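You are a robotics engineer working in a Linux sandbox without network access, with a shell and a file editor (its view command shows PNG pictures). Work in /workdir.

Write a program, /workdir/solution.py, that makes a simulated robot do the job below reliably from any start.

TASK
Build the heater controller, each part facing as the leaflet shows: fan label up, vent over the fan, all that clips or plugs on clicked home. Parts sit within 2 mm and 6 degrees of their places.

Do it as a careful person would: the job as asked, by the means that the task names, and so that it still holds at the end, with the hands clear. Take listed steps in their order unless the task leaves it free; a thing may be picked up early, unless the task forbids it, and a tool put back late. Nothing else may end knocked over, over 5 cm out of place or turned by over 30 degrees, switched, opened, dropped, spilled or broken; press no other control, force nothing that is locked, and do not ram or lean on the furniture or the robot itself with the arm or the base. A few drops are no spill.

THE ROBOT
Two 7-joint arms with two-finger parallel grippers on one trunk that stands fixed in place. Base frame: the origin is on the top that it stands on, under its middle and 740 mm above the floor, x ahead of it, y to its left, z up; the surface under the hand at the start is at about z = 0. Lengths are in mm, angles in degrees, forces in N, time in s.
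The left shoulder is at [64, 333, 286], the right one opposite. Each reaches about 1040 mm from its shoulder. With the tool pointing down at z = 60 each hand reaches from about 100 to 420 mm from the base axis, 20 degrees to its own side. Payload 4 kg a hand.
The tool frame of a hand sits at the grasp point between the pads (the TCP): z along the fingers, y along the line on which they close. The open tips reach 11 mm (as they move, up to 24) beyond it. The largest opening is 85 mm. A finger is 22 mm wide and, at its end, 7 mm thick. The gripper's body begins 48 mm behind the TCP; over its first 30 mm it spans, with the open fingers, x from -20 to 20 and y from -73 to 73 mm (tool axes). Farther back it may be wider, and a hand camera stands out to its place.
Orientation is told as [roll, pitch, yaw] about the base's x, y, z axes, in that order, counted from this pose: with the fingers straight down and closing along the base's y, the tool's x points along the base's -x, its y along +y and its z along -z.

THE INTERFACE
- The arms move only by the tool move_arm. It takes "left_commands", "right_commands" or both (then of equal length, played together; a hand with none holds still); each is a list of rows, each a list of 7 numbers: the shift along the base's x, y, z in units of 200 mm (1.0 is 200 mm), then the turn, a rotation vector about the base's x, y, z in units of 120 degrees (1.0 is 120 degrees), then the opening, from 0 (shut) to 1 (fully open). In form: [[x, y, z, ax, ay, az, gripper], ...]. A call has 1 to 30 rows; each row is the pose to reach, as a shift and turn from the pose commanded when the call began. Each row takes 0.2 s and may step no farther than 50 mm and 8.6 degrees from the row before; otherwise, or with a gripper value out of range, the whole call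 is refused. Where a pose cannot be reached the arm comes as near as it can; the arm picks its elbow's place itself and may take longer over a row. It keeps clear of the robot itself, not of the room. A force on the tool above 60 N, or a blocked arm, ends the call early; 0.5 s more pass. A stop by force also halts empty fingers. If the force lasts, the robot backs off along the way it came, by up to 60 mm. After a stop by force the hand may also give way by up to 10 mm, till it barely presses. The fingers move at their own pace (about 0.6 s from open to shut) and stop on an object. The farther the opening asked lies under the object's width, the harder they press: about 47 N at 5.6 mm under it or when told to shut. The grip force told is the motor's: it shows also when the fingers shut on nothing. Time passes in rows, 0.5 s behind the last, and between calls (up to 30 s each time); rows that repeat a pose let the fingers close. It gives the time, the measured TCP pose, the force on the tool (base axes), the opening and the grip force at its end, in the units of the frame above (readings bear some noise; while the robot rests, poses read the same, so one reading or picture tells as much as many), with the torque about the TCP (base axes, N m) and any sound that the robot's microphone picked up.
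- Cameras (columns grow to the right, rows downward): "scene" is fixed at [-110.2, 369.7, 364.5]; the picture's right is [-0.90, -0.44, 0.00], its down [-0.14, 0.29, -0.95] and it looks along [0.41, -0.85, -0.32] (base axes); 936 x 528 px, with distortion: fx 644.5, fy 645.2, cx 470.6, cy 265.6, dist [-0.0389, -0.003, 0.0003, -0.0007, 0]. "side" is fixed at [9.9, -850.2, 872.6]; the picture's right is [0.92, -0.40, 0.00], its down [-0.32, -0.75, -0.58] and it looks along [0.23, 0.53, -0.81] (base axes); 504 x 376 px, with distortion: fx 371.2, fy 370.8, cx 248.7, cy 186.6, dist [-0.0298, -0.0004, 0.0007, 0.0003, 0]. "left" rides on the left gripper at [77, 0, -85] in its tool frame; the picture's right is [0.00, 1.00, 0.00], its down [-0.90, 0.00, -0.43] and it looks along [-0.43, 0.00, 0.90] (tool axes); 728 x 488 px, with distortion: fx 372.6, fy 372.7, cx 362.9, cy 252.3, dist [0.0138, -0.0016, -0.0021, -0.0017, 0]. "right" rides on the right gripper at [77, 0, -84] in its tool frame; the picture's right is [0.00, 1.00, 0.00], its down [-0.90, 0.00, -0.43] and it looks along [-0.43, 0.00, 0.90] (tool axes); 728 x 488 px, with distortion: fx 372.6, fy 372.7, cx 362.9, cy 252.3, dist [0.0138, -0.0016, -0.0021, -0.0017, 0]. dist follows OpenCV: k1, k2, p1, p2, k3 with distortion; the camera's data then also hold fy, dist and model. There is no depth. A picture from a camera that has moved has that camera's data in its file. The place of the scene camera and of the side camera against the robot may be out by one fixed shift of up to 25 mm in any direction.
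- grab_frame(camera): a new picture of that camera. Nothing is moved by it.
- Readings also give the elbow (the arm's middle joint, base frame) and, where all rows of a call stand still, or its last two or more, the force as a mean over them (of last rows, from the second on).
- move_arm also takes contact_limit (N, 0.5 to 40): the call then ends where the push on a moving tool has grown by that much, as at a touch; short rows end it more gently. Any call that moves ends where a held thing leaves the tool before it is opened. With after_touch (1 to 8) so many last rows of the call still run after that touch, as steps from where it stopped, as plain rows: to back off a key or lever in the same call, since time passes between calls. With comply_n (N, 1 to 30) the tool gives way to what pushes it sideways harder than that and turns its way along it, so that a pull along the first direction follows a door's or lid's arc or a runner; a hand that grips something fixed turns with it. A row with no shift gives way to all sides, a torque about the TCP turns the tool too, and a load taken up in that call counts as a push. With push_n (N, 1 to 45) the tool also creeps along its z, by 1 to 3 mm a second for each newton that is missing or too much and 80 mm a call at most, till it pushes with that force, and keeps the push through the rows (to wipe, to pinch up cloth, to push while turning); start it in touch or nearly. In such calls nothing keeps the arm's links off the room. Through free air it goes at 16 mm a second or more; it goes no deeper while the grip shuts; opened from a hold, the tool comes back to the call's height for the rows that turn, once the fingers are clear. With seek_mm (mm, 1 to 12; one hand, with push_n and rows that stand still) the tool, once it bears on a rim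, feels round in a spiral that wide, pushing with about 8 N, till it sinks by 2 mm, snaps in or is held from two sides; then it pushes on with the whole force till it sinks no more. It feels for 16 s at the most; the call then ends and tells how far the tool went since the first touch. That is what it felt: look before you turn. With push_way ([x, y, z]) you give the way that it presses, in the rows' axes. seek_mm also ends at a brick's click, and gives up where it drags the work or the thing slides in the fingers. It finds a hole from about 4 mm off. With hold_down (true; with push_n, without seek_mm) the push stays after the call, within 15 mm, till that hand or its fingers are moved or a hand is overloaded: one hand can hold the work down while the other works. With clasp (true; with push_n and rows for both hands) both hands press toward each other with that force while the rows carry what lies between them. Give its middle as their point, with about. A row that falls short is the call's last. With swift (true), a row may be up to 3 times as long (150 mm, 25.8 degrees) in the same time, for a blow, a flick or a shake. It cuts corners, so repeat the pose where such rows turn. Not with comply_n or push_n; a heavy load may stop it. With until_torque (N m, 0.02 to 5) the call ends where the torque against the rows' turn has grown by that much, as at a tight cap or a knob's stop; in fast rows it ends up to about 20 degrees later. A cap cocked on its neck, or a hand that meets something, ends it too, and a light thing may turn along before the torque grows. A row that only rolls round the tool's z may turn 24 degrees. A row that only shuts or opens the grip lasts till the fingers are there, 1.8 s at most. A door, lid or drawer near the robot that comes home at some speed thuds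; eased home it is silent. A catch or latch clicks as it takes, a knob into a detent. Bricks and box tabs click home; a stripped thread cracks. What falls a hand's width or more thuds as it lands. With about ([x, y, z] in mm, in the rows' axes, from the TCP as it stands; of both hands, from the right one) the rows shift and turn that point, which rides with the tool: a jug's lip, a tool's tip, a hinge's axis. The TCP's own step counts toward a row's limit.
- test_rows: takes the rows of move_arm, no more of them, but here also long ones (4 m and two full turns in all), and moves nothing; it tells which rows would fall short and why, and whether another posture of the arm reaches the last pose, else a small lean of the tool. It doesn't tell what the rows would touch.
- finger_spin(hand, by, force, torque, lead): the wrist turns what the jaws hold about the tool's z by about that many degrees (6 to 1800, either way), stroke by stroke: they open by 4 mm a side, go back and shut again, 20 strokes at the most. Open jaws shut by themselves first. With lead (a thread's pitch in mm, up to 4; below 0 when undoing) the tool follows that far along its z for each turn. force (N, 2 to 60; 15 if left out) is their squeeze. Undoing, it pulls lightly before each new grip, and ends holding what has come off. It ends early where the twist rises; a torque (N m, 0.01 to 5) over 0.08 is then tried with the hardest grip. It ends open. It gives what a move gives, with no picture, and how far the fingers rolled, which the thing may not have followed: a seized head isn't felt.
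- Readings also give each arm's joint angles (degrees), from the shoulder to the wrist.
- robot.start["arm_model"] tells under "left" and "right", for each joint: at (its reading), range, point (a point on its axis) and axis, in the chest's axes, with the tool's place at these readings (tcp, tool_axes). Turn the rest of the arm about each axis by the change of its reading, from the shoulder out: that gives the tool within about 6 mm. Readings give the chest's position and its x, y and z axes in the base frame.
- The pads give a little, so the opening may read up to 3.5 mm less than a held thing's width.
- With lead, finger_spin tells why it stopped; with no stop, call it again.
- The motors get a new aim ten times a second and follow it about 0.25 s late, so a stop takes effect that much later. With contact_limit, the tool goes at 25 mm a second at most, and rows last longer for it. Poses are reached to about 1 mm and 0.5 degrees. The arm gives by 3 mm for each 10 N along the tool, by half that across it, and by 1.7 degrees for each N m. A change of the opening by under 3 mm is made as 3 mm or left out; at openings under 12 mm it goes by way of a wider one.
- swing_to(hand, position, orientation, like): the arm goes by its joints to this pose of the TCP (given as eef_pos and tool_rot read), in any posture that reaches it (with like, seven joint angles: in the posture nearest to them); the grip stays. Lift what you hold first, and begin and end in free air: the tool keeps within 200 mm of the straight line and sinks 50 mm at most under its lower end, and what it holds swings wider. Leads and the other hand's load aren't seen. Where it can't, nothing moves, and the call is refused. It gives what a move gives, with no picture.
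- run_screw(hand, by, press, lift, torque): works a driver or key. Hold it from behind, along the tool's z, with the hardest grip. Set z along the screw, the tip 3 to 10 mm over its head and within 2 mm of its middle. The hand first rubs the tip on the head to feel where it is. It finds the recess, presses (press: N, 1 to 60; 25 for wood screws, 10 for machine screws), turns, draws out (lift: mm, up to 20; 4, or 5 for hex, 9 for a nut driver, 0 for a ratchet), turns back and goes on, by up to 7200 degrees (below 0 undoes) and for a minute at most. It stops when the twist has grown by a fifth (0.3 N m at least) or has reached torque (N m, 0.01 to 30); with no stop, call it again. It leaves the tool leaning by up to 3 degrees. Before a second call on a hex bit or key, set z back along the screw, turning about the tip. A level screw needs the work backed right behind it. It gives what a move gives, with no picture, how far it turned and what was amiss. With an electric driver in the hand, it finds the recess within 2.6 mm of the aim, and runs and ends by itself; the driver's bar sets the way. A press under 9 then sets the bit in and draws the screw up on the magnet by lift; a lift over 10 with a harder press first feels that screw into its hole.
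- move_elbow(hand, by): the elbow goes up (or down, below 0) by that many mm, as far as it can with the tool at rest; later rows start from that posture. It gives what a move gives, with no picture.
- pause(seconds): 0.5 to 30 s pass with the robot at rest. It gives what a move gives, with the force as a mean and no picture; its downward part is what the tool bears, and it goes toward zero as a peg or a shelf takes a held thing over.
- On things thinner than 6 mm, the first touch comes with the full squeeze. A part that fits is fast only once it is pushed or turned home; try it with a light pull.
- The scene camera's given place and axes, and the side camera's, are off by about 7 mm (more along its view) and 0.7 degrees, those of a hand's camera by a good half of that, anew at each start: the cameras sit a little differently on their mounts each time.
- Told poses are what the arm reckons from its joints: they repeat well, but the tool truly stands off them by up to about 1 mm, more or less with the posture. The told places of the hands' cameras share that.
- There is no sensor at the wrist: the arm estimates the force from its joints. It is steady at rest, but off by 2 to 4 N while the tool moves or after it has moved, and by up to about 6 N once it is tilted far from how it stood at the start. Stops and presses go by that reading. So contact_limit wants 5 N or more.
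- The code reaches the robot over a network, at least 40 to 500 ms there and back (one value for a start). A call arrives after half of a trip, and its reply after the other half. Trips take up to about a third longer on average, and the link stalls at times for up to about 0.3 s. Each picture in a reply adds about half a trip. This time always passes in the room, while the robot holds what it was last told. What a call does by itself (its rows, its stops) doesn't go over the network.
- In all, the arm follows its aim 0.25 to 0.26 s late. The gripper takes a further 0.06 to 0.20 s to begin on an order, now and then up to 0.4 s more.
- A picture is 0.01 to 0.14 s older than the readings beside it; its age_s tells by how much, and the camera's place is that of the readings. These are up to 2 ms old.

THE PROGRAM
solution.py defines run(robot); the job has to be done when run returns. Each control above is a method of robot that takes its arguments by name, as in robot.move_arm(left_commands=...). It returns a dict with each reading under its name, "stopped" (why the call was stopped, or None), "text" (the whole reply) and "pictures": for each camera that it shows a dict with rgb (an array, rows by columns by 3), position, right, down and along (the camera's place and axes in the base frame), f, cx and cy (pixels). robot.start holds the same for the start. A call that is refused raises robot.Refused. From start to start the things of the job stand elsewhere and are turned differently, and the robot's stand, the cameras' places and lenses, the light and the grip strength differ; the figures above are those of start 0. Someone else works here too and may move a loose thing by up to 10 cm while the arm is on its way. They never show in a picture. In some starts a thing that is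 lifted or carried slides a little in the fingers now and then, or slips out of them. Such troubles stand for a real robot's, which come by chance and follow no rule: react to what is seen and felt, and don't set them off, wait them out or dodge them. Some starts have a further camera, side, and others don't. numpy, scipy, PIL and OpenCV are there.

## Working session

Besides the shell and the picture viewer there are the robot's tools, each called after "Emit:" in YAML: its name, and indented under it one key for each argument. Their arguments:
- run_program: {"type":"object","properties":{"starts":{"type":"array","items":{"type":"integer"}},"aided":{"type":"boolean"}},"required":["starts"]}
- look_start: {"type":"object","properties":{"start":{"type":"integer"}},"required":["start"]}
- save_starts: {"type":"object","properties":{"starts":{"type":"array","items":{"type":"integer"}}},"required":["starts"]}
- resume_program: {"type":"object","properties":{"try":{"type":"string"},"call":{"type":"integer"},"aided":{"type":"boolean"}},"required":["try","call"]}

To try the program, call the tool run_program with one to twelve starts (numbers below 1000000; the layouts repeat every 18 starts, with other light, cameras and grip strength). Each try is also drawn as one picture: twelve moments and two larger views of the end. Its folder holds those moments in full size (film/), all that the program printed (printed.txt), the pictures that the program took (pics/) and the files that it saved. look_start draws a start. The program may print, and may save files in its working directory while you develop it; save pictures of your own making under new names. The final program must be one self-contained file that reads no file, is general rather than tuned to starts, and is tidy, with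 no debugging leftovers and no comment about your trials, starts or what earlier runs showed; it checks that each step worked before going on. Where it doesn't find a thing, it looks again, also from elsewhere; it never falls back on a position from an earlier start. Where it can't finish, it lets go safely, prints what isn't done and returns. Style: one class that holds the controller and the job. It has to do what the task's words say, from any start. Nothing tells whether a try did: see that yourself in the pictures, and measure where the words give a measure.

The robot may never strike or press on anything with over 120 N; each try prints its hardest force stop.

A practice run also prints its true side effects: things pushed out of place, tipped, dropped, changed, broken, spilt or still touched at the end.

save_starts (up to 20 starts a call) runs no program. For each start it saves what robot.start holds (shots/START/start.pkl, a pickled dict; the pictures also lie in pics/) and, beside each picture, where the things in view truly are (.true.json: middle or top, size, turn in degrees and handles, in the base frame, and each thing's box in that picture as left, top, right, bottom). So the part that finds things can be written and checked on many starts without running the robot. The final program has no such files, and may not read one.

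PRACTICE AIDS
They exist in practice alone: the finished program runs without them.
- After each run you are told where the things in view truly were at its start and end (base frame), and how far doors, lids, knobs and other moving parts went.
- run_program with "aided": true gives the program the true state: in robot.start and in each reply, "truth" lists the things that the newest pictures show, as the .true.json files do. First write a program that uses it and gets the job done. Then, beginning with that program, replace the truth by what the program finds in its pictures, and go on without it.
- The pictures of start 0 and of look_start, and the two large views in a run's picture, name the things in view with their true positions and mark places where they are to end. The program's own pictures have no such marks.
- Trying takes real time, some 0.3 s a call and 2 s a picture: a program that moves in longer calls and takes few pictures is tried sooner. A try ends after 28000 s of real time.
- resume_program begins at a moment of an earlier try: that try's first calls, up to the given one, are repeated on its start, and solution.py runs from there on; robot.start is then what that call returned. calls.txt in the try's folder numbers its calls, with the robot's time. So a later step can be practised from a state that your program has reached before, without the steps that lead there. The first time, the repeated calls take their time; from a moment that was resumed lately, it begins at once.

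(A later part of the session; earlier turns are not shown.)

```bash
cd /workdir && cat dev/p_vision.py dev/p_find.py
```

```text
# ---------------------------------------------------------------- geometry

def pose(R=None, t=(0, 0, 0)):
    T = np.eye(4)
    if R is not None:
        T[:3, :3] = R
    T[:3, 3] = t
    return T


def turn(axis, degrees):
    vector = np.eye(3)['xyz'.index(axis)] if isinstance(axis, str) else np.asarray(axis, float)
    return pose(cv2.Rodrigues(vector * np.radians(degrees))[0])


def shift(x=0.0, y=0.0, z=0.0):
    return pose(t=(x, y, z))


def inverse(T):
    return pose(T[:3, :3].T, -T[:3, :3].T @ T[:3, 3])


def apply(T, points):
    return np.asarray(points, float) @ T[:3, :3].T + T[:3, 3]


def rotation_vector(R):
    return Rotation.from_matrix(R[:3, :3]).as_rotvec(degrees=True)


def twist(x):
    """A small motion: a shift in mm and a rotation vector in degrees."""
    return pose(cv2.Rodrigues(np.radians(np.asarray(x[3:], float)))[0], x[:3])


def nudged(T, x):
    """A pose moved by a small motion about its own origin, in the base's axes."""
    return shift(*T[:3, 3]) @ twist(x) @ pose(T[:3, :3])


def apart(A, B):
    """Distance and angle between two poses."""
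    return (np.linalg.norm(A[:3, 3] - B[:3, 3]),
            np.linalg.norm(rotation_vector(A[:3, :3].T @ B[:3, :3])))


def heading(v):
    return np.degrees(np.arctan2(v[1], v[0]))


def wrap(degrees):
    return (degrees + 180.0) % 360.0 - 180.0


# ---------------------------------------------------------------- pictures

def told_camera(picture):
    return pose(np.array([picture['right'], picture['down'], picture['along']]).T, picture['position'])


def make_view(picture, camera, white=None):
    """A pinhole picture, balanced so that the bench has its nominal colour."""
    K = np.array([[picture['f'], 0, picture['cx']], [0, picture['fy'], picture['cy']], [0, 0, 1]])
    rgb = np.asarray(picture['rgb'])
    maps = cv2.initUndistortRectifyMap(K, np.asarray(picture['dist'], float), None, K,
                                       rgb.shape[1::-1], cv2.CV_32FC1)
    rgb = cv2.remap(rgb, *maps, cv2.INTER_CUBIC, borderMode=cv2.BORDER_REPLICATE).astype(np.float32)
    r, g, b = rgb[::4, ::4].reshape(-1, 3).T
    bench = (g > 1.1 * r) & (g < 1.6 * r) & (g > 1.04 * b) & (g < 1.45 * b) & (g > 60)
    if white is None or bench.mean() > 0.08:
        seen = np.median([r[bench], g[bench], b[bench]], axis=1) if bench.any() else COLOURS[0]
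        white = (COLOURS[0] / seen).astype(np.float32)
    rgb = cv2.GaussianBlur(rgb * white, (0, 0), 0.6)
    tint = rgb[..., ::2] - rgb[..., 1:2] * np.float32(COLOURS[0, ::2] / COLOURS[0, 1])
    bench = (np.linalg.norm(tint, axis=2) < 0.1 * rgb[..., 1] + 1.5) & (rgb[..., 1] > 22)
    return SimpleNamespace(K=K, T=camera, rgb=rgb, white=white, feature=rgb @ FEATURES, bench=bench,
                           size=np.array(rgb.shape[1::-1]), blind=[])


def project(view, points):
    c = apply(inverse(view.T), points)
    return c[..., :2] / np.maximum(c[..., 2:], 1e-3) * view.K[[0, 1], [0, 1]] + view.K[:2, 2]


def rays(view, pixels):
    n = (np.asarray(pixels, float) - view.K[:2, 2]) / view.K[[0, 1], [0, 1]]
    return np.concatenate([n, np.ones(n.shape[:-1] + (1,))], -1) @ view.T[:3, :3].T


def on_level(view, pixels, z):
    d = rays(view, pixels)
    return view.T[:3, 3] + d * (z - view.T[2, 3]) / np.minimum(d[..., 2:], -1e-3)


def in_picture(view, pixels, border=2):
    return ((pixels >= border) & (pixels <= view.size - 1 - border)).all(-1)


def sample(image, pixels):
    """Bilinear values of a picture at any array of pixel positions."""
    flat = np.asarray(pixels, np.float32).reshape(-1, 2)
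    rows = np.resize(flat, (len(flat) // 1024 + 1, 1024, 2))
    values = cv2.remap(image, rows, None, cv2.INTER_LINEAR, borderMode=cv2.BORDER_REPLICATE)
    return values.reshape((-1,) + image.shape[2:])[:len(flat)].reshape(pixels.shape[:-1] + image.shape[2:])


def cast(solids, T, origin, directions):
    """Where rays first meet a model: depth, material, and the height of the surface normal."""
    o = apply(inverse(T), origin)
    d = (directions @ T[:3, :3]).astype(np.float32)
    d[np.abs(d) < 1e-7] = 1e-7
    centre, half = (solids[:, :3] - o).astype(np.float32), solids[:, 3:6].astype(np.float32)
    middle = [centre[:, k, None] / d[:, k] for k in range(3)]
    spread = [half[:, k, None] / np.abs(d[:, k]) for k in range(3)]
    round_ = solids[:, 6] > 0
    if round_.any():
        c, a = centre[round_], (d[:, :2] ** 2).sum(1)
        miss = (c[:, :1] * d[:, 1] - c[:, 1:2] * d[:, 0]) ** 2 / a
        depth = (half[round_, :1] ** 2 - miss) / a
        middle[0][round_] = middle[1][round_] = c[:, :2] @ d[:, :2].T / a
        spread[0][round_] = spread[1][round_] = np.sign(depth) * np.sqrt(np.abs(depth))
    enter = np.array([m - s for m, s in zip(middle, spread)])
    near = enter.max(0)
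    far = np.minimum(np.minimum(middle[0] + spread[0], middle[1] + spread[1]), middle[2] + spread[2])
    near[(near > far) | (near <= 0)] = np.inf
    first, ray = near.argmin(0), np.arange(len(d))
    depth = near[first, ray]
    axis = enter[:, first, ray].argmax(0)
    normal = -np.eye(3)[axis] * np.sign(d)
    curved = round_[first] & (axis < 2) & np.isfinite(depth)
    normal[curved, :2] = ((d[curved, :2] * depth[curved, None] - centre[first[curved], :2])
                          / half[first[curved], :1])
    return depth, solids[first, 7].astype(int), normal @ T[2, :3]


def render(view, scene, pixels):
    """For each pixel: depth, material (0 is the bench), whether it faces up, and the thing's index."""
    d = rays(view, pixels)
    depth = np.full(len(d), np.inf)
    material, up, owner = np.zeros(len(d), int), np.ones(len(d), bool), np.full(len(d), -1)
    for index, (solids, T) in enumerate(list(scene) + view.blind):
        outline = apply(T, corners(solids))
        near = np.arange(len(d))
        if apply(inverse(view.T), outline)[:, 2].min() > 1:
            outline = project(view, outline)
            near = np.flatnonzero(((pixels >= outline.min(0)) & (pixels <= outline.max(0))).all(1))
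        if len(near):
            t, m, nz = cast(solids, T, view.T[:3, 3], d[near])
            won = t < depth[near]
            k = near[won]
            depth[k], material[k], up[k], owner[k] = t[won], m[won], nz[won] > 0.6, index
    return depth, material, up, owner


def bounds(solids):
    return (solids[:, :3] - solids[:, 3:6]).min(0), (solids[:, :3] + solids[:, 3:6]).max(0)


def corners(solids):
    low, high = bounds(solids)
    return np.where(CUBE > 0, high, low)


def edge_points(solids, eye, spacing):
    """Points on a model's edges and outlines as seen from eye: solid, unit position, tangent."""
    index, unit, tangent = [], [], []

    def line(k, at, axis):
        n = int(min(2 * solids[k, 3 + axis] / spacing, 50))
        points = np.tile(np.asarray(at, float), (n, 1))
        points[:, axis] = (2 * np.arange(n) + 1.0) / max(n, 1) - 1
        index.append(np.full(n, k))
        unit.append(points * np.where(np.arange(3) == axis, 0.92, 1))
        tangent.append(np.tile(np.eye(3)[axis], (n, 1)))

    for k, s in enumerate(solids):
        levels = (1, -1) if s[5] > 0.2 else (1,)
        if s[6]:
            a = np.linspace(0, 2 * np.pi, max(10, int(2 * np.pi * s[3] / spacing)), endpoint=False)
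            for z in levels:
                index.append(np.full(len(a), k))
                unit.append(np.c_[np.cos(a), np.sin(a), np.full(len(a), z)])
                tangent.append(np.c_[-np.sin(a), np.cos(a), 0 * a])
            v = eye[:2] - s[:2]
            if np.linalg.norm(v) > s[3]:
                for side in (1, -1):
                    a = np.arctan2(v[1], v[0]) + side * np.arccos(s[3] / np.linalg.norm(v))
                    line(k, (np.cos(a), np.sin(a), 0), 2)
        else:
            for side in (1, -1):
                for z in levels:
                    line(k, (0, side, z), 0)
                    line(k, (side, 0, z), 1)
                line(k, (side, 1, 0), 2)
                line(k, (side, -1, 0), 2)
    return np.concatenate(index), np.concatenate(unit), np.concatenate(tangent)


def predict_edges(view, solids, T, others=(), shades=SHADES):
    """The visible edge points of a model, each with the colour step expected across it."""
    eye = apply(inverse(T), view.T[:3, 3])
    spacing = max(1.0, 3.0 * np.linalg.norm(eye) / view.K[0, 0])
    index, unit, tangent = edge_points(solids, eye, spacing)
    points = solids[index, :3] + unit * solids[index, 3:6]
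    at = project(view, apply(T, points))
    along = project(view, apply(T, points + 0.1 * tangent)) - at
    along /= np.linalg.norm(along, axis=1, keepdims=True) + 1e-9
    normal = along[:, ::-1] * [1, -1]
    scene = [(solids, T)] + list(others)
    distance = apply(inverse(view.T) @ T, points)[:, 2]
    keep = np.flatnonzero(in_picture(view, at, 4) & (distance > 10))
    keep = keep[render(view, scene, at[keep])[0] > distance[keep] - 0.4]
    probes = at[keep] + np.array([-1.1, -0.1, 0.1, 1.1])[:, None, None] * normal[keep]
    _, material, up, _ = (a.reshape(4, -1) for a in render(view, scene, probes.reshape(-1, 2)))
    shade = 2 * material + up
    step = shades[shade[2]] - shades[shade[1]]
    contrast = np.linalg.norm(step, axis=1)
    good = ((shade[0] == shade[1]) & (shade[2] == shade[3]) & (contrast > 6)
            & (material != UNKNOWN).all(0))
    keep = keep[good]
    return SimpleNamespace(view=view, points=points[keep], normal=normal[keep], contrast=contrast[good],
                           step=step[good] / contrast[good, None], index=index[keep], unit=unit[keep])


def match_edges(edges, T, reach):
    """Look along each edge point's normal for its colour step; store where it is and how sure."""
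    view, normal = edges.view, edges.normal
    at = project(view, apply(T, edges.points))
    offsets = np.arange(-reach - 1.0, reach + 1.01, 0.5)
    line = at[:, None] + offsets[:, None] * normal[:, None]
    sideways = (normal[:, ::-1] * [1, -1])[:, None]
    profile = sum(sample(view.feature, line + k * sideways) for k in (-1, 0, 1)) / 3
    profile = np.einsum('nsc,nc->ns', profile, edges.step)
    slope, offsets = profile[:, 3:] - profile[:, :-3], offsets[:-3] + 0.75
    inner = slope[:, 1:-1]
    peak = (inner >= slope[:, :-2]) & (inner >= slope[:, 2:])
    best = (peak * inner * np.exp(-(offsets[1:-1] / reach) ** 2)).argmax(1) + 1
    row = np.arange(len(best))
    a, b, c = slope[row, best - 1], slope[row, best], slope[row, best + 1]
    fraction = np.clip(0.5 * (a - c) / np.minimum(a - 2 * b + c, -1e-6), -0.5, 0.5)
    edges.found = (at * normal).sum(1) + offsets[best] + 0.5 * fraction
    edges.weight = peak[row, best - 1] * np.clip((b - 2.0) / np.minimum(0.3 * edges.contrast + 2, 14), 0, 1)


def edge_error(edges, T):
    return (project(edges.view, apply(T, edges.points)) * edges.normal).sum(1) - edges.found


def seen_shades(view, solids, T, others):
    """The colours that a model's faces and their background have in a picture, shadows and all."""
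    pixels, _ = patch(view, solids, T, 2000)
    _, material, up, _ = render(view, [(solids, T)] + list(others), pixels)
    shades, shade = SHADES.copy(), 2 * material + up
    for k in np.flatnonzero(np.bincount(shade) > 11):
        shades[k] = np.median(view.feature[pixels[shade == k, 1], pixels[shade == k, 0]], axis=0)
    return shades


def refine(view, solids, T, others=(), reaches=(8, 4, 2.5), free=ON_BENCH, shaded=False):
    """Fit a model's pose to its edges. Gives the pose and the share of its edges that were found."""
    for reach in reaches:
        edges = predict_edges(view, solids, T, others, seen_shades(view, solids, T, others) if shaded else SHADES)
        if len(edges.points) < 8:
            return T, 0.0
        match_edges(edges, T, reach)
        x, error = robust_solve(lambda x, edges=edges, T=T: edge_error(edges, nudged(T, x @ free)), len(free),
                                edges.weight, np.geomspace(0.6 * reach, 0.25 * reach, 4))
        T = nudged(T, x @ free)
    return T, float(np.mean(edges.weight * np.exp(-0.5 * (error / 0.9) ** 2)))


def robust_solve(errors, count, weight, scales, stiffness=0.02):
    """Reweighted least squares on a linearised problem; gives the solution and its errors."""
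    start = errors(np.zeros(count))
    J = np.array([errors(0.1 * e) - start for e in np.eye(count)]).T / 0.1
    x = np.zeros(count)
    for scale in np.repeat(scales, 2):
        w = weight / (1 + ((start + J @ x) / scale) ** 2) ** 2
        x = -np.linalg.solve(J.T @ (J * w[:, None]) + np.eye(count) * stiffness, J.T @ (w * start))
    return x, start + J @ x


def likeness(rgb, colour):
    """How well pixels match a material's colour, allowing for shade and some glare (0 to 1)."""
    light, level = rgb.mean(-1), colour.mean(-1)
    tint, own = rgb - light[..., None], colour - level[..., None]
    share = np.clip((tint * own).sum(-1) / ((own * own).sum(-1) + 1), 0.35, 1.8)
    off_tint = np.linalg.norm(tint - share[..., None] * own, axis=-1) / (11 + 0.09 * np.linalg.norm(tint, axis=-1))
    off_light = np.maximum(np.maximum(0.55 * level - light, light - 1.3 * level - 35), 0) / 20
    return np.exp(-0.5 * (off_tint ** 2 + off_light ** 2))


def patch(view, solids, T, count):
    """A grid of about count pixels over a model and a rim around it, and the area that each stands for."""
    outline = project(view, apply(T, corners(solids)))
    rim = 2 + 0.1 * np.ptp(outline, axis=0).min()
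    low, high = np.maximum(outline.min(0) - rim, 0), np.minimum(outline.max(0) + rim, view.size - 1)
    step = max(1, int(np.sqrt(np.prod(np.maximum(high - low, 0)) / count) + 0.5))
    x, y = np.meshgrid(*(np.arange(int(a), int(b) + 1, step) for a, b in zip(low, high)))
    return np.c_[x.ravel(), y.ravel()], step ** 2


def agreement(view, solids, T, others=(), count=500):
    """How well the colours on and around a model match the picture (0 to 1)."""
    pixels, _ = patch(view, solids, T, count)
    if len(pixels) < 20:
        return 0.0
    _, material, up, owner = render(view, [(solids, T)] + list(others), pixels)
    bench = view.bench[pixels[:, 1], pixels[:, 0]]
    own = (owner == 0) & (material != UNKNOWN)
    if own.sum() < 8:
        return 0.0
    shade = 2 * material[own] + up[own]
    rgb, around = view.rgb[pixels[:, 1], pixels[:, 0]], bench[owner < 0]
    if around.sum() > 5:
        rgb = rgb * np.clip(110 / np.median(rgb[owner < 0, 1][around]), 1, 2.5)
    match = likeness(rgb[own], PALETTE[shade]) * ~(bench & up)[own]
    weight = np.bincount(shade)[shade] ** -0.4 * np.where(up[own], 1, 0.5)
    return float(np.average(match, weights=weight) * (0.3 + 0.7 * (around.sum() + 1) / (len(around) + 1)))


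def hidden(view, scene, margin=3):
    """The pixels that the given things cover."""
    mask = np.zeros(view.size[::-1], np.uint8)
    for solids, T in scene:
        for solid in solids:
            points = apply(T, outline_points(solid))
            ahead = apply(inverse(view.T), points)[:, 2] > 5
            if ahead.sum() > 2:
                hull = cv2.convexHull(np.clip(project(view, points[ahead]), -3e4, 3e4).astype(np.int32))
                cv2.fillConvexPoly(mask, hull, 1)
    return cv2.dilate(mask, np.ones((2 * margin + 1,) * 2, np.uint8)) > 0


def outline_points(solid):
    """The corners of a box or a ring of points at both ends of a rod."""
    return solid[:3] + solid[3:6] * (RING if solid[6] else CUBE)


def blobs(view, mask):
    """Middle, area and median colour of each patch of a mask."""
    mask = cv2.morphologyEx(mask.astype(np.uint8), cv2.MORPH_OPEN, np.ones((3, 3), np.uint8))
    _, _, stats, middles = cv2.connectedComponentsWithStats(mask, connectivity=4)
    return [(middle, stat[4]) for stat, middle in zip(stats[1:], middles[1:]) if stat[4] > 25]


def resting(solids, R, x=0.0, y=0.0, level=0.0):
    """The pose of a model turned by R whose middle is over (x, y) and that stands on a level."""
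    low, high = bounds(solids)
    T = R @ shift(*(-(low + high) / 2))
    return shift(x, y, level - apply(T, corners(solids))[:, 2].min()) @ T


def squared(T):
    """The turn of a pose, corrected so that its steepest axis is plumb."""
    axis = T[:3, np.abs(T[2, :3]).argmax()]
    correction = np.cross(axis * np.sign(axis[2]), [0, 0, 1])
    size = np.linalg.norm(correction)
    return turn(correction / max(size, 1e-9), np.degrees(np.arcsin(size))) @ pose(T[:3, :3])


def settle_on_blob(view, solids, T, middle, marks, others):
    """Move a model over the bench till it shows where a blob does. Gives the pose and its area."""
    area, z = 0, middle_of(solids, T)[2]
    for _ in range(2):
        pixels, each = patch(view, solids, T, 300)
        if len(pixels) < 20:
            break
        _, material, _, owner = render(view, [(solids, T)] + others, pixels)
        shown = pixels[(owner == 0) & (np.isin(material, marks) if marks else True)]
        area = len(shown) * each
        if area:
            T = shift(*(on_level(view, middle, z) - on_level(view, shown.mean(0), z))) @ T
    return T, area


def middle_of(solids, T):
    return apply(T, np.mean(bounds(solids), axis=0))


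def share_seen(view, solids, T, others=()):
    """The part of a model that is in the picture and that nothing else hides."""
    points = apply(T, np.mean(bounds(solids), axis=0) + np.ptp(bounds(solids), axis=0) * LATTICE)
    pixels, distance = project(view, points), apply(inverse(view.T), points)[:, 2]
    return float(np.mean(in_picture(view, pixels) & (distance > 10) & (render(view, others, pixels)[0] > distance)))


def recognise(view, kind, middle, area, rests, marks=(), others=()):
    """The best pose of a kind of part for a blob, and its score (0 to 1)."""
    solids, others, trials = kind.solids, list(others), []
    for R, level, span in rests:
        start = resting(solids, R, level=level)
        x, y, _ = on_level(view, middle, middle_of(solids, start)[2])
        for k, yaw in enumerate(np.arange(0, span, 20)):
            T, shown = settle_on_blob(view, solids, shift(x, y) @ turn('z', yaw) @ start, middle, marks, others)
            if not 0.55 * area < shown < 1.7 * area:
                if k == 0 and not 0.4 * area < shown < 2.5 * area:
                    break
                continue
            trials.append((agreement(view, solids, T, others, 300), T))
            if k == 3 and max(t[0] for t in trials) < 0.2:
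                break
    best = (0.0, None)
    trials.sort(key=lambda t: -t[0])
    for match, T in trials[:4]:
        if match > max(0.25, 0.7 * trials[0][0]):
            reach = np.clip(0.13 * np.sqrt(area), 3, 16)
            T, quality = refine(view, solids, T, others, np.geomspace(reach, 2.5, 2 + int(reach / 5)))
            seen = min(1.0, share_seen(view, solids, T, others) / 0.8)
            best = max(best, (np.sqrt(quality * seen) * agreement(view, solids, T, others), T), key=lambda b: b[0])
    return best


def locate(view, solids, T, others, free=ON_BENCH):
    """The score and the pose of a model that stands within about a centimetre of T."""
    best = (0.0, T)
    for x, y in ((0, 0), (6, 0), (-6, 0), (0, 6), (0, -6)):
        U, quality = refine(view, solids, shift(*(turn('z', heading(T[:3, 1]))[:2, :2] @ (x, y))) @ T, others,
                            (12, 6, 3, 2), free)
        best = max(best, (np.sqrt(quality) * agreement(view, solids, U, others), U), key=lambda b: b[0])
        if best[0] > 0.6:
            break
    return best


def pad_edges(view, reach):
    """The edges of the hand's own finger pads in a picture."""
    edges = predict_edges(SimpleNamespace(**{**vars(view), 'blind': []}), pad_solids(view.gap), view.tool)
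    match_edges(edges, view.tool, reach)
    return edges


def adjust(things, views, mount):
    """Find how a hand's camera really sits, by fitting it to the things and the fingers that it saw."""
    seen = []
    for thing in things:
        sets = []
        for _, view, T in thing.sightings:
            if view.hand == views[0].hand:
                sets.append(predict_edges(view, thing.kind.solids, T))
                match_edges(sets[-1], T, 2.5)
        if sets:
            seen.append((thing, sets))
    offset, pads = np.zeros(6), []

    def errors(x):
        camera = mount @ twist(offset + x[:6])
        fits = [(edges, nudged(thing.T, step @ ON_BENCH))
                for (thing, sets), step in zip(seen, x[6:].reshape(-1, 3)) for edges in sets]
        out = []
        for edges, T in fits + [(edges, edges.view.tool) for edges in pads]:
            edges.view.T = edges.view.tool @ camera
            out.append(edge_error(edges, T))
        return np.concatenate(out + [(offset + x[:6]) / MOUNT_SPREAD])

    for scales, reach in (((30, 10, 3), 0), ((3, 1, 0.7), 0), ((5, 2, 1), 8), ((2, 1, 0.7), 3)):
        pads = [pad_edges(view, reach) for view in views if reach]
        weight = [e.weight / (1 + len(e.weight) / 300) for _, sets in seen for e in sets] + [e.weight for e in pads]
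        x, _ = robust_solve(errors, 6 + 3 * len(seen), np.concatenate(weight + [np.full(6, 4.0)]), scales)
        offset = offset + x[:6]
        for (thing, _), step in zip(seen, x[6:].reshape(-1, 3)):
            thing.T = nudged(thing.T, step @ ON_BENCH)
        for view in views:
            view.T = view.tool @ mount @ twist(offset)
    return mount @ twist(offset)


def rests(name, any_way=False):
    """The ways in which a part may lie: its turn, the level under it, and the span of unlike yaws."""
    kind = KINDS[name]
    upright, side = (np.eye(4), 0, 360 / kind.turns), (turn('y', -90), 0, 360)
    usual = [side] if name in LYING else [(np.eye(4), 13, 360)] if name == 'board' else [upright]
    if not any_way or name == 'base':
        return usual
    ways = usual + [upright if name in LYING + ('board',) else side]
    if name != 'spacer':
        ways.append((turn('y', 180), 0, 360 / kind.turns))
    if kind.turns <= 2:
        ways.append((turn('x', 90), 0, 360))
    if kind.turns == 1:
        ways += [(turn('y', 90), 0, 360), (turn('x', -90), 0, 360)]
    return ways


def nearest_alike(kind, T, reference):
    """Of the poses that look like T, the one turned least from the reference."""
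    return min((T @ turn('z', a) for a in np.arange(kind.turns) * 360 / kind.turns),
               key=lambda U: -np.trace(U[:3, :3].T @ reference[:3, :3]))


def sight_things(views, names, scene=(), any_way=False, is_foreign=None):
    """The parts of the named kinds that pictures show apart from a known scene, best first."""
    sightings, things = [], []
    for view in views:
        for middle, area in blobs(view, ~view.bench & ~hidden(view, view.blind + list(scene), 3 + 4 * any_way)):
            if rays(view, middle)[2] < -0.3 and not (is_foreign and is_foreign(on_level(view, middle, 8))):
                for name in names:
                    score, T = recognise(view, KINDS[name], middle, area, rests(name, any_way), (), scene)
                    if score > 0.3:
                        sightings.append((score, name, view, T))
    for score, name, view, T in sorted(sightings, key=lambda s: -s[0]):
        kind = KINDS[name]
        middle = middle_of(kind.solids, T)
        same = [t for t in things if np.linalg.norm(middle_of(t.kind.solids, t.T) - middle) < 28]
        if not same:
            things.append(SimpleNamespace(name=name, kind=kind, T=T, score=score, seated=False,
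                                          sightings=[(score, view, T)]))
        elif same[0].name == name:
            T = nearest_alike(kind, T, same[0].T)
            if apart(T, same[0].T)[1] < 15:
                same[0].sightings.append((score, view, T))
    return things


def sight_by_colour(view, name, scene):
    """Parts of one kind that show by their colour, also on top of other things; best first."""
    kind, things = KINDS[name], []
    mark = int(max(kind.solids, key=lambda s: s[3:6].prod())[7])
    alike = [(solids[solids[:, 7] == mark], T) for solids, T in scene + view.blind]
    mask = np.maximum(*(likeness(view.rgb, colour) for colour in PALETTE[2 * mark:2 * mark + 2])) > 0.5
    for middle, area in blobs(view, mask & ~view.bench & ~hidden(view, alike + view.blind)):
        level = max(0.0, view.T[2, 3] + rays(view, middle)[2] * render(view, scene, middle[None])[0][0])
        if rays(view, middle)[2] < -0.5 and level < 60:
            ways = [(R, max(level, own), span) for R, own, span in rests(name, True)]
            score, T = recognise(view, kind, middle, area, ways, (mark,), scene)
            if score > 0.3:
                things.append(SimpleNamespace(name=name, kind=kind, T=T, score=score, seated=False))
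    return sorted(things, key=lambda t: -t.score)
```

```bash
cd /workdir && cat dev/p_hand.py dev/tail.py dev/build.py dev/off.py
```

```text
# ---------------------------------------------------------------- the robot's shape and reach

SHOULDERS = {'left': np.array([60.0, 330, 286]), 'right': np.array([60.0, -330, 286])}
UPPER_ARM, FOREARM, WRIST = 420.8, 314.3, 309.5
POSTS = np.array(rod('unknown', 100, 0, 340, 60, 330) + rod('unknown', 100, 0, 340, 60, -330)
                 + rod('unknown', 94, 0, 62) + rod('unknown', 72, 62, 92) + box('unknown', 182, 54, 88, 114, -15)
                 + box('unknown', 110, 44, 114, 420, -105))
SPARE, OVER_PARTS = 8.0, 56.0
DOWN = pose(np.diag([-1.0, 1.0, -1.0]))
# A finger's pieces: width, thickness, and the distances of both ends from the tip.
FINGER = [(22, 7, 0, 13), (22, 13, 13, 40), (28, 28, 40, 56), (28, 36, 50, 66)]
PAD = [('black', 22, 0, 1.7, 4, 37.5), ('black', 15, 0, 1.7, 0, 4), ('finger', 22, 1.7, 6.9, 4, 37.5),
       ('black', 14, 6.9, 13, 12, 37.5), ('unknown', 22.2, 0.1, 7, 0.1, 4.5), ('unknown', 22.2, -0.1, 16, 35, 60),
       ('unknown', 14.2, 10.5, 16, 8, 37.5)]


def tip_reach(gap):
    """How far the fingertips stand beyond the TCP at an opening."""
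    return np.sqrt(57.0 ** 2 - (gap / 2 - 5.5) ** 2) - 32.5


def finger_solids(gap):
    tip = tip_reach(gap)
    return np.array([box('unknown', width, thick, tip - back, tip - front, 0, side * (gap + thick) / 2)[0]
                     for width, thick, front, back in FINGER for side in (1, -1)])


def pad_solids(gap):
    """The fingertips as the hand's camera sees them: rubber, its carrier, and the link behind that."""
    tip = tip_reach(gap)
    return np.array([box(material, width, outer - inner, tip - back, tip - front, 0, side * (gap + inner + outer) / 2)[0]
                     for material, width, inner, outer, front, back in PAD for side in (1, -1)])


def skin(solid, spacing):
    """Points all over a solid's surface."""
    steps = [np.linspace(-1, 1, int(np.ceil(2 * half / spacing)) + 1) for half in solid[3:6]]
    unit = np.stack(np.meshgrid(*steps), -1).reshape(-1, 3)
    unit = unit[np.abs(unit).max(1) == 1]
    if solid[6]:
        unit[:, :2] /= np.maximum(np.linalg.norm(unit[:, :2], axis=1, keepdims=True), 1)
    return solid[:3] + unit * solid[3:6]


@lru_cache(maxsize=None)
def hand_points(gap):
    """The surface of the gripper with its camera and wrist, in the tool frame."""
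    body = (box('unknown', 42, max(gap + 62, 130), -78, tip_reach(gap) - 55) + box('unknown', 62, 112, -105, -77)
            + rod('unknown', 84, -142, -103) + rod('unknown', 98, -358, -140)
            + box('unknown', 74, 38, -140, -79, 67) + box('unknown', 28, 42, -125, -82, -42)
            + box('unknown', 42, 94, -172, -138, 59))
    spacings = [2.5] * 2 + [4] * 2 + [7] * 4 + [14] * len(body)
    return np.concatenate([skin(s, d) for s, d in zip(np.r_[finger_solids(gap), body], spacings)])


@lru_cache(maxsize=None)
def grasp_points(width):
    """The room that the hand needs to close on, or open from, a part of this width."""
    return np.concatenate([hand_points(round(width + SPARE))] + [skin(s, 2.5) for s in finger_solids(width)[:2]])


@lru_cache(maxsize=None)
def part_points(name):
    return np.concatenate([skin(s, max(4, s[3:6].max() / 10)) for s in KINDS[name].solids[:2]])


def stance(position, yaw, tilt=0.0):
    """A tool pose; tilt leans the hand about the line on which it closes, raising its camera."""
    return shift(*position) @ turn('z', yaw) @ DOWN @ turn('y', tilt)


def yaw_of(T):
    return heading(T[:3, 1]) - 90


def tilt_of(T):
    return np.degrees(np.arctan2(T[2, 0], -T[2, 2]))


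def wrist_of(hand, T):
    """The wrist as seen from the shoulder, and the hand's roll from the middle of its range."""
    wrist = T[:3, 3] - WRIST * T[:3, 2] - SHOULDERS[hand]
    return wrist, wrap(yaw_of(T) - heading(wrist) - 180)


def strain(hand, T):
    """A cost that grows near the ends of the arm's range and is infinite beyond them."""
    wrist, roll = wrist_of(hand, T)
    span, out = np.linalg.norm(wrist), np.hypot(*wrist[:2])
    if not 246 < span < 730 or out < 150 or abs(roll) > 166 or abs(heading(wrist)) > 140:
        return np.inf
    rise = np.arctan2(wrist[2], out) + np.arccos((UPPER_ARM ** 2 + span ** 2 - FOREARM ** 2) / (2 * UPPER_ARM * span))
    forearm = wrist - UPPER_ARM * np.append(np.cos(rise) * wrist[:2] / out, np.sin(rise))
    bend = np.degrees(np.arccos(np.clip(forearm @ T[:3, 2] / FOREARM, -1, 1)))
    if bend > 114:
        return np.inf
    return (max(0, 275 - span) / 12 + max(0, span - 695) / 15 + max(0, abs(roll) - 135) / 20
            + max(0, bend - 100) / 10 + abs(roll) / 900)


def line(A, B, step=40.0):
    """Poses along the straight way from A to B, a row apart."""
    distance, angle = apart(A, B)
    count = int(max(distance / step, angle / 7.8)) + 1
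    motion = np.r_[B[:3, 3] - A[:3, 3], rotation_vector(B[:3, :3] @ A[:3, :3].T)]
    return [nudged(A, motion * k / count) for k in range(1, count + 1)]


def sweep(hand, A, B, per_row=1):
    """Poses from A to B round the shoulder, turning the hand the way that its range allows."""
    ends = []
    for T in (A, B):
        wrist, roll = wrist_of(hand, T)
        out = T[:3, 3] - SHOULDERS[hand]
        ends.append(np.array([np.hypot(*out[:2]), heading(out), T[2, 3], heading(wrist) + roll + 180, tilt_of(T)]))
    a, change = ends[0], ends[1] - ends[0]
    length = np.linalg.norm([change[0], np.radians(change[1]) * max(a[0], ends[1][0]), change[2]])
    count = per_row * (int(max(length / 42, np.hypot(*change[3:]) / 7.6)) + 1)
    poses = []
    for k in range(1, count + 1):
        radius, azimuth, z, yaw, tilt = a + change * k / count
        poses.append(stance(round_shoulder(hand, radius, azimuth, z), yaw, tilt))
    return poses


def route(hand, A, B, points, maps):
    """Rows from A to B, up, across and down again, that keep the given tool points clear; or None."""
    if room(maps, apply(shift(z=15) @ B, points)) < 1:
        return None
    # Longer ways lead over the height of any part, for one may have been moved.
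    far = np.linalg.norm((A - B)[:2, 3]) > 40
    lowest = max(min(A[2, 3], B[2, 3]), far * max(OVER_PARTS - (points @ T[2, :3]).min() for T in (A, B)))
    middle = np.mean([heading(T[:3, 3] - SHOULDERS[hand]) for T in (A, B)])
    roll = np.mean([wrist_of(hand, T)[1] for T in (A, B)])
    for least in (len(maps), 2, 1):
        for lift in (0, 20, 45, 80, 130, 200, 300):
            z = lowest + lift
            a, b = (shift(z=max(0, z - T[2, 3])) @ T for T in (A, B))
            height = max(a[2, 3], b[2, 3])
            if least == len(maps) and lift > 130:
                break
            for stops in [[a, b]] + [[a, stance(round_shoulder(hand, radius, middle, height), middle + roll + 180), b]
                                     for radius in (400, 300, 520)]:
                way = [P for ends in zip(stops, stops[1:]) for P in sweep(hand, *ends, 4)]
                if all(room(maps, apply(P, points), 12) >= least and np.isfinite(strain(hand, P)) for P in way[2:]):
                    rise, sink = (line(U, V) if apart(U, V)[0] > 1 else [] for U, V in ((A, a), (b, B)))
                    return rise + rise[-1:] + way[3::4] + [b] * bool(sink) + sink
    return None


def round_shoulder(hand, radius, azimuth, z):
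    return np.append(SHOULDERS[hand][:2] + radius * turn('z', azimuth)[:2, 0], z)


def grasps(kind, T, tilts):
    """Tool poses that take a part as it lies, each with its closing direction, tilt and offset."""
    level = max(0.0, apply(T, corners(kind.solids))[:, 2].min()) + (kind.floor if T[2, 2] > 0.9 else 0)
    point = apply(T, kind.point)
    for direction, width in kind.grips.items():
        closing = (T @ turn('z', direction))[:3, 0]
        if abs(closing[2]) > 0.12:
            continue
        for tilt in tilts:
            P = stance(point, heading(closing) - 90, tilt)
            # A leaning finger slides along its end, and then rises, till its low corner is clear.
            sine = P[2, 0]
            slide = np.clip((level + 1.4 - point[2]) / abs(sine) + 11, 0, 6) * np.sign(tilt) if abs(tilt) > 20 else 0
            for offset in (0, 3.5, -3.5) if abs(tilt) < 20 and kind.turns == 2 else (0,):
                lack = max(0.0, level + 1.4 + 11 * abs(sine) - (slide + offset) * sine - point[2])
                yield SimpleNamespace(direction=direction, tilt=tilt, offset=offset, width=width,
                                      P=shift(z=lack) @ P @ shift(slide + offset, 0, -tip_reach(width)))


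def rolls(take, T):
    """By how much the hand may roll a part before setting it down, and how upright it is then."""
    for roll in (0, 90, -90):
        upright = round((stance((0, 0, 0), 0, take.tilt + roll) @ inverse(take.P) @ T)[2, 2])
        if -46 < take.tilt + roll < 58 and (roll == 0 or upright > T[2, 2] + 0.5):
            yield roll, upright


def touching_down(P, held):
    """A tool pose, raised or lowered till the held part or a finger is at the bench."""
    low = min(apply(P @ held.T, np.concatenate([outline_points(s) for s in held.kind.solids]))[:, 2].min(),
              apply(P, grasp_points(held.width))[:, 2].min() - 1.2)
    return shift(z=-low) @ P


# ---------------------------------------------------------------- the lie of the land

CELL, GRID_CORNER, GRID_SHAPE = 1.5, np.array([-330.0, -1200.0]), (840, 1600)
MARGINS = (1, 2, 4, 8)
LOW_HEAP = 60.0


def grid_points(every):
    """Points on the bench in the middle of blocks of the height map's cells."""
    i, j = np.meshgrid(*(np.arange(0, n, every) + (every - 1) / 2 for n in GRID_SHAPE), indexing='ij')
    return np.dstack([GRID_CORNER[0] + CELL * i, GRID_CORNER[1] + CELL * j, 0 * i])


def cells(points):
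    return np.clip(np.round((points[..., :2] - GRID_CORNER) / CELL), 0, np.array(GRID_SHAPE) - 1).astype(int).T


def foreign_heights(views, scene):
    """A height map of all that is neither bench nor a known thing: other work, leaflets, the wall."""
    points = grid_points(4)
    free, taken = np.zeros((2,) + points.shape[:2], bool)
    for view in views:
        bench = cv2.morphologyEx(view.bench.astype(np.uint8), cv2.MORPH_OPEN, np.ones((3, 3), np.uint8))
        _, labels, stats, _ = cv2.connectedComponentsWithStats(bench, connectivity=4)
        verdict = np.where((bench > 0) & (stats[labels, 4] > 3000), 1, 2) * ~hidden(view, view.blind + scene, 4)
        verdict = cv2.remap(verdict.astype(np.uint8), project(view, points).astype(np.float32), None,
                            cv2.INTER_NEAREST)
        free |= verdict == 1
        taken |= verdict == 2
    taken = cv2.morphologyEx((taken & ~free).astype(np.uint8), cv2.MORPH_OPEN, np.ones((3, 3), np.uint8)) > 0
    # The bench is narrowest from its front to the wall, and leaflets lean back that way.
    _, labels, stats, _ = cv2.connectedComponentsWithStats(free.astype(np.uint8))
    top = points[labels == 1 + stats[1:, 4].argmax()]
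    back = min((turn('z', a)[:3, 0] for a in range(-88, 90)), key=lambda u: np.ptp(top @ u))
    _, labels, stats, _ = cv2.connectedComponentsWithStats(taken.astype(np.uint8))
    large = taken & (stats[labels, 4] * (4 * CELL) ** 2 > 50000) & (points @ back > 150)
    heights, run = np.where(taken & ~large, LOW_HEAP, 0.0), large
    for step in range(1, 28):
        heights[run] = 20 + 2.0 * 4 * CELL * step
        i, j = np.round(back[:2] * step).astype(int)
        run = run & ~np.roll(free, (i, j), (0, 1))
    heights = np.minimum(heights, 305)
    heights[points @ back > (top @ back).max()] = 2000
    heights = cv2.dilate(heights.astype(np.float32), np.ones((3, 3), np.uint8))
    on_bench = cv2.morphologyEx(free.astype(np.uint8), cv2.MORPH_CLOSE, np.ones((41, 41), np.uint8)) > 0
    return cv2.resize(heights, GRID_SHAPE[::-1], interpolation=cv2.INTER_NEAREST), on_bench


def cleared(ground, solids, T):
    """The ground without the low heap, if there is one, that has turned out to be this part."""
    _, labels, stats, _ = cv2.connectedComponentsWithStats((ground == LOW_HEAP).astype(np.uint8))
    label = labels[tuple(cells(middle_of(solids, T)))]
    small = stats[label, 4] * CELL ** 2 < (np.ptp(bounds(solids), axis=0).max() + 60) ** 2
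    return np.where((labels == label) & bool(label and small), np.float32(0), ground)


def terrain(ground, scene):
    """Height maps of the ground with things on it, grown sideways by each of the margins."""
    outlines = [apply(T, outline_points(solid)) for solids, T in scene for solid in solids]
    heights = np.zeros_like(ground)
    for points in sorted(outlines, key=lambda p: p[:, 2].max()):
        cells = np.round((points[:, :2] - GRID_CORNER)[:, ::-1] / CELL * 16).astype(np.int32)
        cv2.fillConvexPoly(heights, cv2.convexHull(cells), float(points[:, 2].max()), shift=4)
    maps, heights = [], np.maximum(heights, ground)
    for step in range(1, MARGINS[-1] + 1):
        if step > 1:
            heights = cv2.dilate(heights, cv2.getStructuringElement(cv2.MORPH_RECT if step % 2 else cv2.MORPH_CROSS, (3, 3)))
        if step in MARGINS:
            maps.append(heights)
    return maps


def room(maps, points, above=0.8):
    """With how many of the margins the points stay over the terrain."""
    i, j = cells(points)
    return next((k for k, heights in enumerate(maps) if (points[:, 2] < heights[i, j] + above).any()), len(maps))
RESUME=None
import os, pickle, traceback, time as _time, builtins
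np.set_printoptions(suppress=True, precision=2, linewidth=200)
_log=open('log.txt','w')
def log(*a): builtins.print(*a,file=_log,flush=True)
print=log
def _draw(v,solids,T,others,size=420,pad=25,shaded=False):
    c=project(v,apply(T,corners(solids))); lo=np.clip(c.min(0)-pad,0,v.size-20).astype(int); hi=np.clip(c.max(0)+pad,lo+19,v.size).astype(int)
    s=size/max(hi-lo)
    im=cv2.resize(np.clip(v.rgb[lo[1]:hi[1],lo[0]:hi[0]],0,255).astype(np.uint8),None,fx=s,fy=s,interpolation=cv2.INTER_CUBIC)
    try:
        e=predict_edges(v,solids,T,others,seen_shades(v,solids,T,others) if shaded else SHADES); at=project(v,apply(T,e.points)); match_edges(e,T,2.5); er=edge_error(e,T)
        for p,w,r in zip(at,e.weight,er):
            q=(p-lo+.5)*s-.5; cv2.circle(im,(int(q[0]*16),int(q[1]*16)),16,(0,255,255) if w>.5 and abs(r)<.7 else (255,0,255),-1,cv2.LINE_AA,4)
    except Exception: pass
    return im
def x6(D): return np.r_[D[:3,3],rotation_vector(D)]
class Spy:
    def __init__(s,r): s.r=r; s.start=r.start; s.Refused=r.Refused; s.n=0; s.pic=None; s.fails=0
    def __getattr__(s,k):
        f=getattr(s.r,k)
        def g(**kw):
            s.n+=1; r=f(**kw)
            if k=='grab_frame': s.pic=r['pictures'][kw['camera']]
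            if k=='test_rows' and 'fall short' in ' '.join(r):
                s.fails=getattr(s,'fails',0)+1
                if s.fails<12: log('   test_rows:',r['text'][:200].replace('\n',' '))
            if k=='move_arm':
                h='left' if 'left_commands' in kw else 'right'; o={a:b for a,b in kw.items() if 'commands' not in a}
                extra={a:b for a,b in r.items() if not a.startswith(('left','right','chest')) and a not in('text','pictures','stopped','t','truth')}
                extra.pop('heard',0) if getattr(s,'quiet',0) else 0
                if r['stopped'] or extra or 'push_n' in o or 'out of reach' in r['text']:
                    log(f'   #{s.n} t={r["t"]}',o,r[h+'_eef_pos'],'F',r[h+'_force'],'gap',r[h+'_finger_gap'],'STOP:',str(r['stopped'])[:110],extra.get('heard',''),'SHORT' if 'out of reach' in r['text'] else '')
            return r
        return g
def slim(t): return SimpleNamespace(name=t.name,T=t.T,seated=t.seated)
class Dev(Builder):
    k=0; steps=[]; done=0; skip=0
    def look(self,hand):
        v=super().look(hand); Dev.k+=1; v.k=Dev.k
        p=dict(self.robot.pic); p['rgb']=cv2.imencode('.png',p['rgb'])[1]
        pickle.dump(dict(pic=p,state={k:x for k,x in self.state.items() if k not in('pictures','arm_model')},hand=hand,mount=self.mount,white=v.white,fixtures=self.fixtures,
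            things=[(t.name,t.T,t.seated) for t in self.things],held=self.held and (self.held.name,self.held.T,self.held.width)),open(f'v{v.k:03d}.pkl','wb'))
        return v
    def survey(self):
        if RESUME:
            d=pickle.load(open(RESUME,'rb')); Dev.skip=d.pop('done'); self.ground,self.on_bench=pickle.load(open(os.path.dirname(RESUME)+'/ground.pkl','rb')); vars(self).update(d)
            for t in self.things: t.kind=KINDS[t.name]
        else:
            super().survey()
            log('survey',' '.join(f'{t.name[:3]}{t.score:.2f}' for t in self.things)); log({h:x6(inverse(twist(np.r_[77,0,-84.5,-19.983,-20.003,88.43]))@m) for h,m in self.mount.items()})
        pickle.dump((self.ground,self.on_bench),open('ground.pkl','wb'))
    if RESUME:
        def __init__(self,robot):
            self.robot,self.state=robot,robot.pause(seconds=.5); self.held=None
    def fit(self,name,seat):
        Dev.done+=1
        if Dev.done<=Dev.skip: return
        d={k:v for k,v in vars(self).items() if k not in('robot','state','ground','on_bench','things')}; d['things']=[slim(t) for t in self.things]; d['done']=Dev.done-1
        pickle.dump(d,open(f's{self.robot.n:04d}.pkl','wb')); log(f'== {name} #{self.robot.n} t={self.state["t"]} real={_time.time()-T0:.0f}')
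        super().fit(name,seat)
    def push(self,*a):
        self.robot.quiet=1
        try: return super().push(*a)
        finally: self.robot.quiet=0
    def save(self,tag,v,solids,T,others): cv2.imwrite(f'o{v.k:03d}_{tag}.png',_draw(v,solids,T,others,shaded=tag in('held','seated'))[...,::-1])
    def trace(self,what,*a):
        if what=='refit':
            name,v,solids,T0,T,others,s=a; log(f'  v{v.k} refit {name} s={s:.2f} d',T[:3,3]-T0[:3,3],round(float(rotation_vector(T@inverse(T0))[2]),2),'z',T[2,3].round(2)); self.save(name,v,solids,T,others)
        elif what=='plan':
            p=a[0]; t=p.take; log(f' PLAN #{self.robot.n} {p.thing.name} {t.hand} dir={t.direction} tilt={t.tilt} cost={p.cost:.1f}','direct spin %d'%p.spin if p.direct else 'stage roll %d'%p.roll,t.P[:3,3].round(),'->',p.goal[:3,3].round())
        elif what=='noticed':
            for t in a[0]: log(f'  v{a[1].k} NOTICED {t.name} {t.score:.2f}',t.T[:3,3].round(),'up',t.T[2,:3].round(1)); self.save('noticed',a[1],t.kind.solids,t.T,self.scene(t))
        elif what=='held':
            v=SimpleNamespace(**vars(a[0])); v.blind=v.blind[:-1]; th=self.held; H=v.tool; T0=H@th.T; R=H[:3,:3]; Z=np.zeros(3); out=[]
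            ax=[np.r_[R[:,0],Z],np.r_[R[:,1],Z],np.r_[R[:,2],Z],np.r_[Z,R[:,1]],np.r_[Z,R[:,0]],np.r_[Z,R[:,2]]]
            for idx in ((0,1),(0,1,2,3,5)):
                T,q=refine(v,th.kind.solids,T0,self.scene(),(8,4,2.5,2),np.array([ax[i] for i in idx]),True)
                out+=[f'q={q:.2f}',R.T@(T[:3,3]-T0[:3,3])]
                if len(idx)==2: self.save('held',v,th.kind.solids,T,self.scene())
            log(f'  v{v.k} held {th.name}',*out,(R.T@rotation_vector(T@inverse(T0)))[1:],'gap',v.gap)
        elif what=='seated':
            th,v,T,q,s=a; log(f'  v{v.k} seated {th.name} q={q:.2f} a={s:.2f}',T[:3,3]-th.T[:3,3],round(float(rotation_vector(T@inverse(th.T))[2]),1)); self.save('seated',v,th.kind.solids,T,self.scene(th))
        elif what=='aim': Dev.steps=[str((self.tool(a[0])-a[1])[:2,3])]
        elif what=='step':
            h,f,heard=a; Dev.steps.append(f'{h:.1f}:{f[2]:.0f}'+('' if np.hypot(*f[:2])<4 else f'({f[0]:.0f},{f[1]:.0f})')+(f'<{heard}>' if heard else ''))
        elif what=='pushed':
            h,g,rest=a; log('  push',*Dev.steps,'| left',(self.tool(h)-g)[:3,3],(self.force(h)-rest).round()); Dev.steps=[]
        else: log(' ',what,*a)
T0=_time.time()
def run(robot):
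    b=Dev(Spy(robot))
    try: b.build()
    except Exception: log(traceback.format_exc())
    log('END t',b.state['t'],'real',round(_time.time()-T0),'calls',b.robot.n)
import sys
src=''.join(open('/workdir/dev/p_%s.py'%n).read() for n in ('head','parts','vision','find','hand','job'))
for t in sys.argv[1:]:
    if t.endswith('.pkl'): src=src.replace('RESUME=None','RESUME=%r'%('/workdir/'+t))
    else: src+='\n\n'+open('/workdir/dev/%s.py'%t).read()
open('/workdir/solution.py','w').write(src)
import sys,glob,pickle,json,time
exec(''.join(open('dev/p_%s.py'%n).read() for n in ('head','parts','vision','find','hand')))
NAMES={'controller base':'base','controller board':'board','cooling fan':'fan','power module':'power','humidity sensor':'sensor','board spacer':'spacer'}
def truth(l):
    out=[]
    for f in glob.glob(f'shots/{l%18}/pics/*.true.json'):
        for t in json.load(open(f))['things']:
            if not any(t['name']==o['name'] and np.allclose(t['centre'],o['centre'],atol=2) for o in out): out.append(t)
    return out
if 0:
    import collections
    print(collections.Counter(t['name'] for l in range(18) for t in truth(l)))
    for l in range(18):
        s=pickle.load(open(f'shots/{l}/start.pkl','rb'))
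        print(l,s['left_eef_pos'],s['left_tool_rot'][2],s['right_eef_pos'],s['right_tool_rot'][2],list(s['pictures']),[np.round(s['pictures'][c]['position']).tolist() for c in ('scene','side') if c in s['pictures']])
NOM=twist(np.r_[77,0,-84.5,-19.983,-20.003,88.43])
STARTS=[0,1,2,3,4,6,8,10,12,14]
def toolT(rd,h): return pose(Rotation.from_euler('xyz',rd[h+'_tool_rot'],degrees=True).as_matrix()@np.diag([-1.,1,-1]),rd[h+'_eef_pos'])
def told(p): return pose(np.array([p['right'],p['down'],p['along']]).T,p['position'])
def tile(ims,cols,out='/tmp/a.png'):
    ims=[np.dstack([i]*3) if i.ndim==2 else i for i in ims]
    h=max(i.shape[0] for i in ims);w=max(i.shape[1] for i in ims)
    W=np.zeros((h*((len(ims)+cols-1)//cols),w*cols,3),np.uint8)
    for k,i in enumerate(ims): W[k//cols*h:k//cols*h+i.shape[0],k%cols*w:k%cols*w+i.shape[1]]=np.clip(i,0,255)
    cv2.imwrite(out,W[...,::-1])
def raw(n):
    s=pickle.load(open(f'shots/{n}/start.pkl','rb')); out=[]
    for h in('left','right'):
        for f in sorted(glob.glob(f'runs/006_start{n}/sv_{h}?.pkl')):
            p=pickle.load(open(f,'rb')); out.append((h,p,p['reading']))
    for c,p in s['pictures'].items(): out.append((c,p,s))
    return out

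_P=np.array(sum([rod('unknown',100,0,340,60,y) for y in(330,-330)],[])+rod('unknown',96,0,62)+rod('unknown',72,62,92)+box('unknown',184,56,88,114,-15),float)
def fingers(g): return np.array(sum([box('unknown',24,16,-30,13,0,s*(g/2+7))+box('unknown',34,44,-90,-22,0,s*(g/2+16)) for s in (1,-1)],[]))
def views(n,hands_only=True):
    out=[]
    for c,p,rd in raw(n):
        if c not in('left','right') and hands_only: continue
        v=make_view(p,told(p)); v.hand=c; v.blind=[(POSTS,np.eye(4))]
        if c in('left','right'): v.tool=toolT(rd,c); v.T=v.tool@NOM; v.gap=rd[c+'_finger_gap']
        if c in('left','right'): v.blind.append((finger_solids(rd[c+'_finger_gap']),toolT(rd,c)))
        out.append(v)
    return out

def alike(kind,T,ref):
    """T turned by the kind's symmetry to be nearest to ref"""
    c=[T@turn('z',a) for a in (np.arange(kind.turns)*360/kind.turns if kind.turns else np.arange(0,360,2))]
    return min(c,key=lambda c:-np.trace(c[:3,:3].T@ref[:3,:3]))
def things_of(n,V):
    D=sorted(pickle.load(open(f'/tmp/det{n}.pkl','rb')),key=lambda d:-d[0]); C=[]
    for s,name,T,iv in D:
        if s<.4: continue
        k=KINDS[name]; m=middle_of(k.solids,T)
        for c in C:
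            if np.linalg.norm(c.m-m)<28:
                if c.name==name:
                    T=alike(k,T,c.T)
                    if apart(T,c.T)[1]<15: c.sightings.append((s,V[iv],T))
                break
        else: C.append(SimpleNamespace(name=name,kind=k,m=m,T=T,sightings=[(s,V[iv],T)]))
    out=[]
    for name,k in KINDS.items(): out+=[c for c in C if c.name==name][:max(1,len(k.seats))]
    return out

def vload(f):
    d=pickle.load(open(f,'rb')); p=dict(d['pic']); p['rgb']=cv2.imdecode(p['rgb'],1); h=d['hand']
    v=make_view(p,toolT(d['state'],h)@d['mount'][h],d['white']); v.hand=h; v.tool=toolT(d['state'],h); v.gap=d['state'][h+'_finger_gap']
    v.blind=d['fixtures']+[(finger_solids(v.gap),v.tool)]; v.d=d
    v.things=[SimpleNamespace(name=n,kind=KINDS[n],T=T,seated=s) for n,T,s in d['things']]; v.held=None
    if d['held'] and isinstance(d['held'][0],str): v.held=SimpleNamespace(name=d['held'][0],kind=KINDS[d['held'][0]],T=v.tool@d['held'][1])
    elif d['held']: v.held=v.things[d['held'][0]]; v.held.T=v.tool@d['held'][1]
    return v
def others_of(v,th): return [(t.kind.solids,t.T) for t in v.things if t is not th]
def draw(v,solids,T,others,size=420,pad=25,shades=None):
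    c=project(v,apply(T,corners(solids))); lo=np.clip(c.min(0)-pad,0,v.size-20).astype(int); hi=np.clip(c.max(0)+pad,lo+19,v.size).astype(int)
    s=size/max(hi-lo)
    im=cv2.resize(np.clip(v.rgb[lo[1]:hi[1],lo[0]:hi[0]],0,255).astype(np.uint8),None,fx=s,fy=s,interpolation=cv2.INTER_CUBIC)
    try:
        e=predict_edges(v,solids,T,others,*([] if shades is None else [shades])); at=project(v,apply(T,e.points)); match_edges(e,T,2.5); er=edge_error(e,T)
        for p,w,r in zip(at,e.weight,er):
            q=(p-lo+.5)*s-.5; cv2.circle(im,(int(q[0]*16),int(q[1]*16)),16,(0,255,255) if w>.5 and abs(r)<.7 else (255,0,255) if w>.5 else (255,255,0),-1,cv2.LINE_AA,4)
    except Exception as ex: print(ex)
    return im
np.set_printoptions(suppress=True,precision=2,linewidth=200)
```

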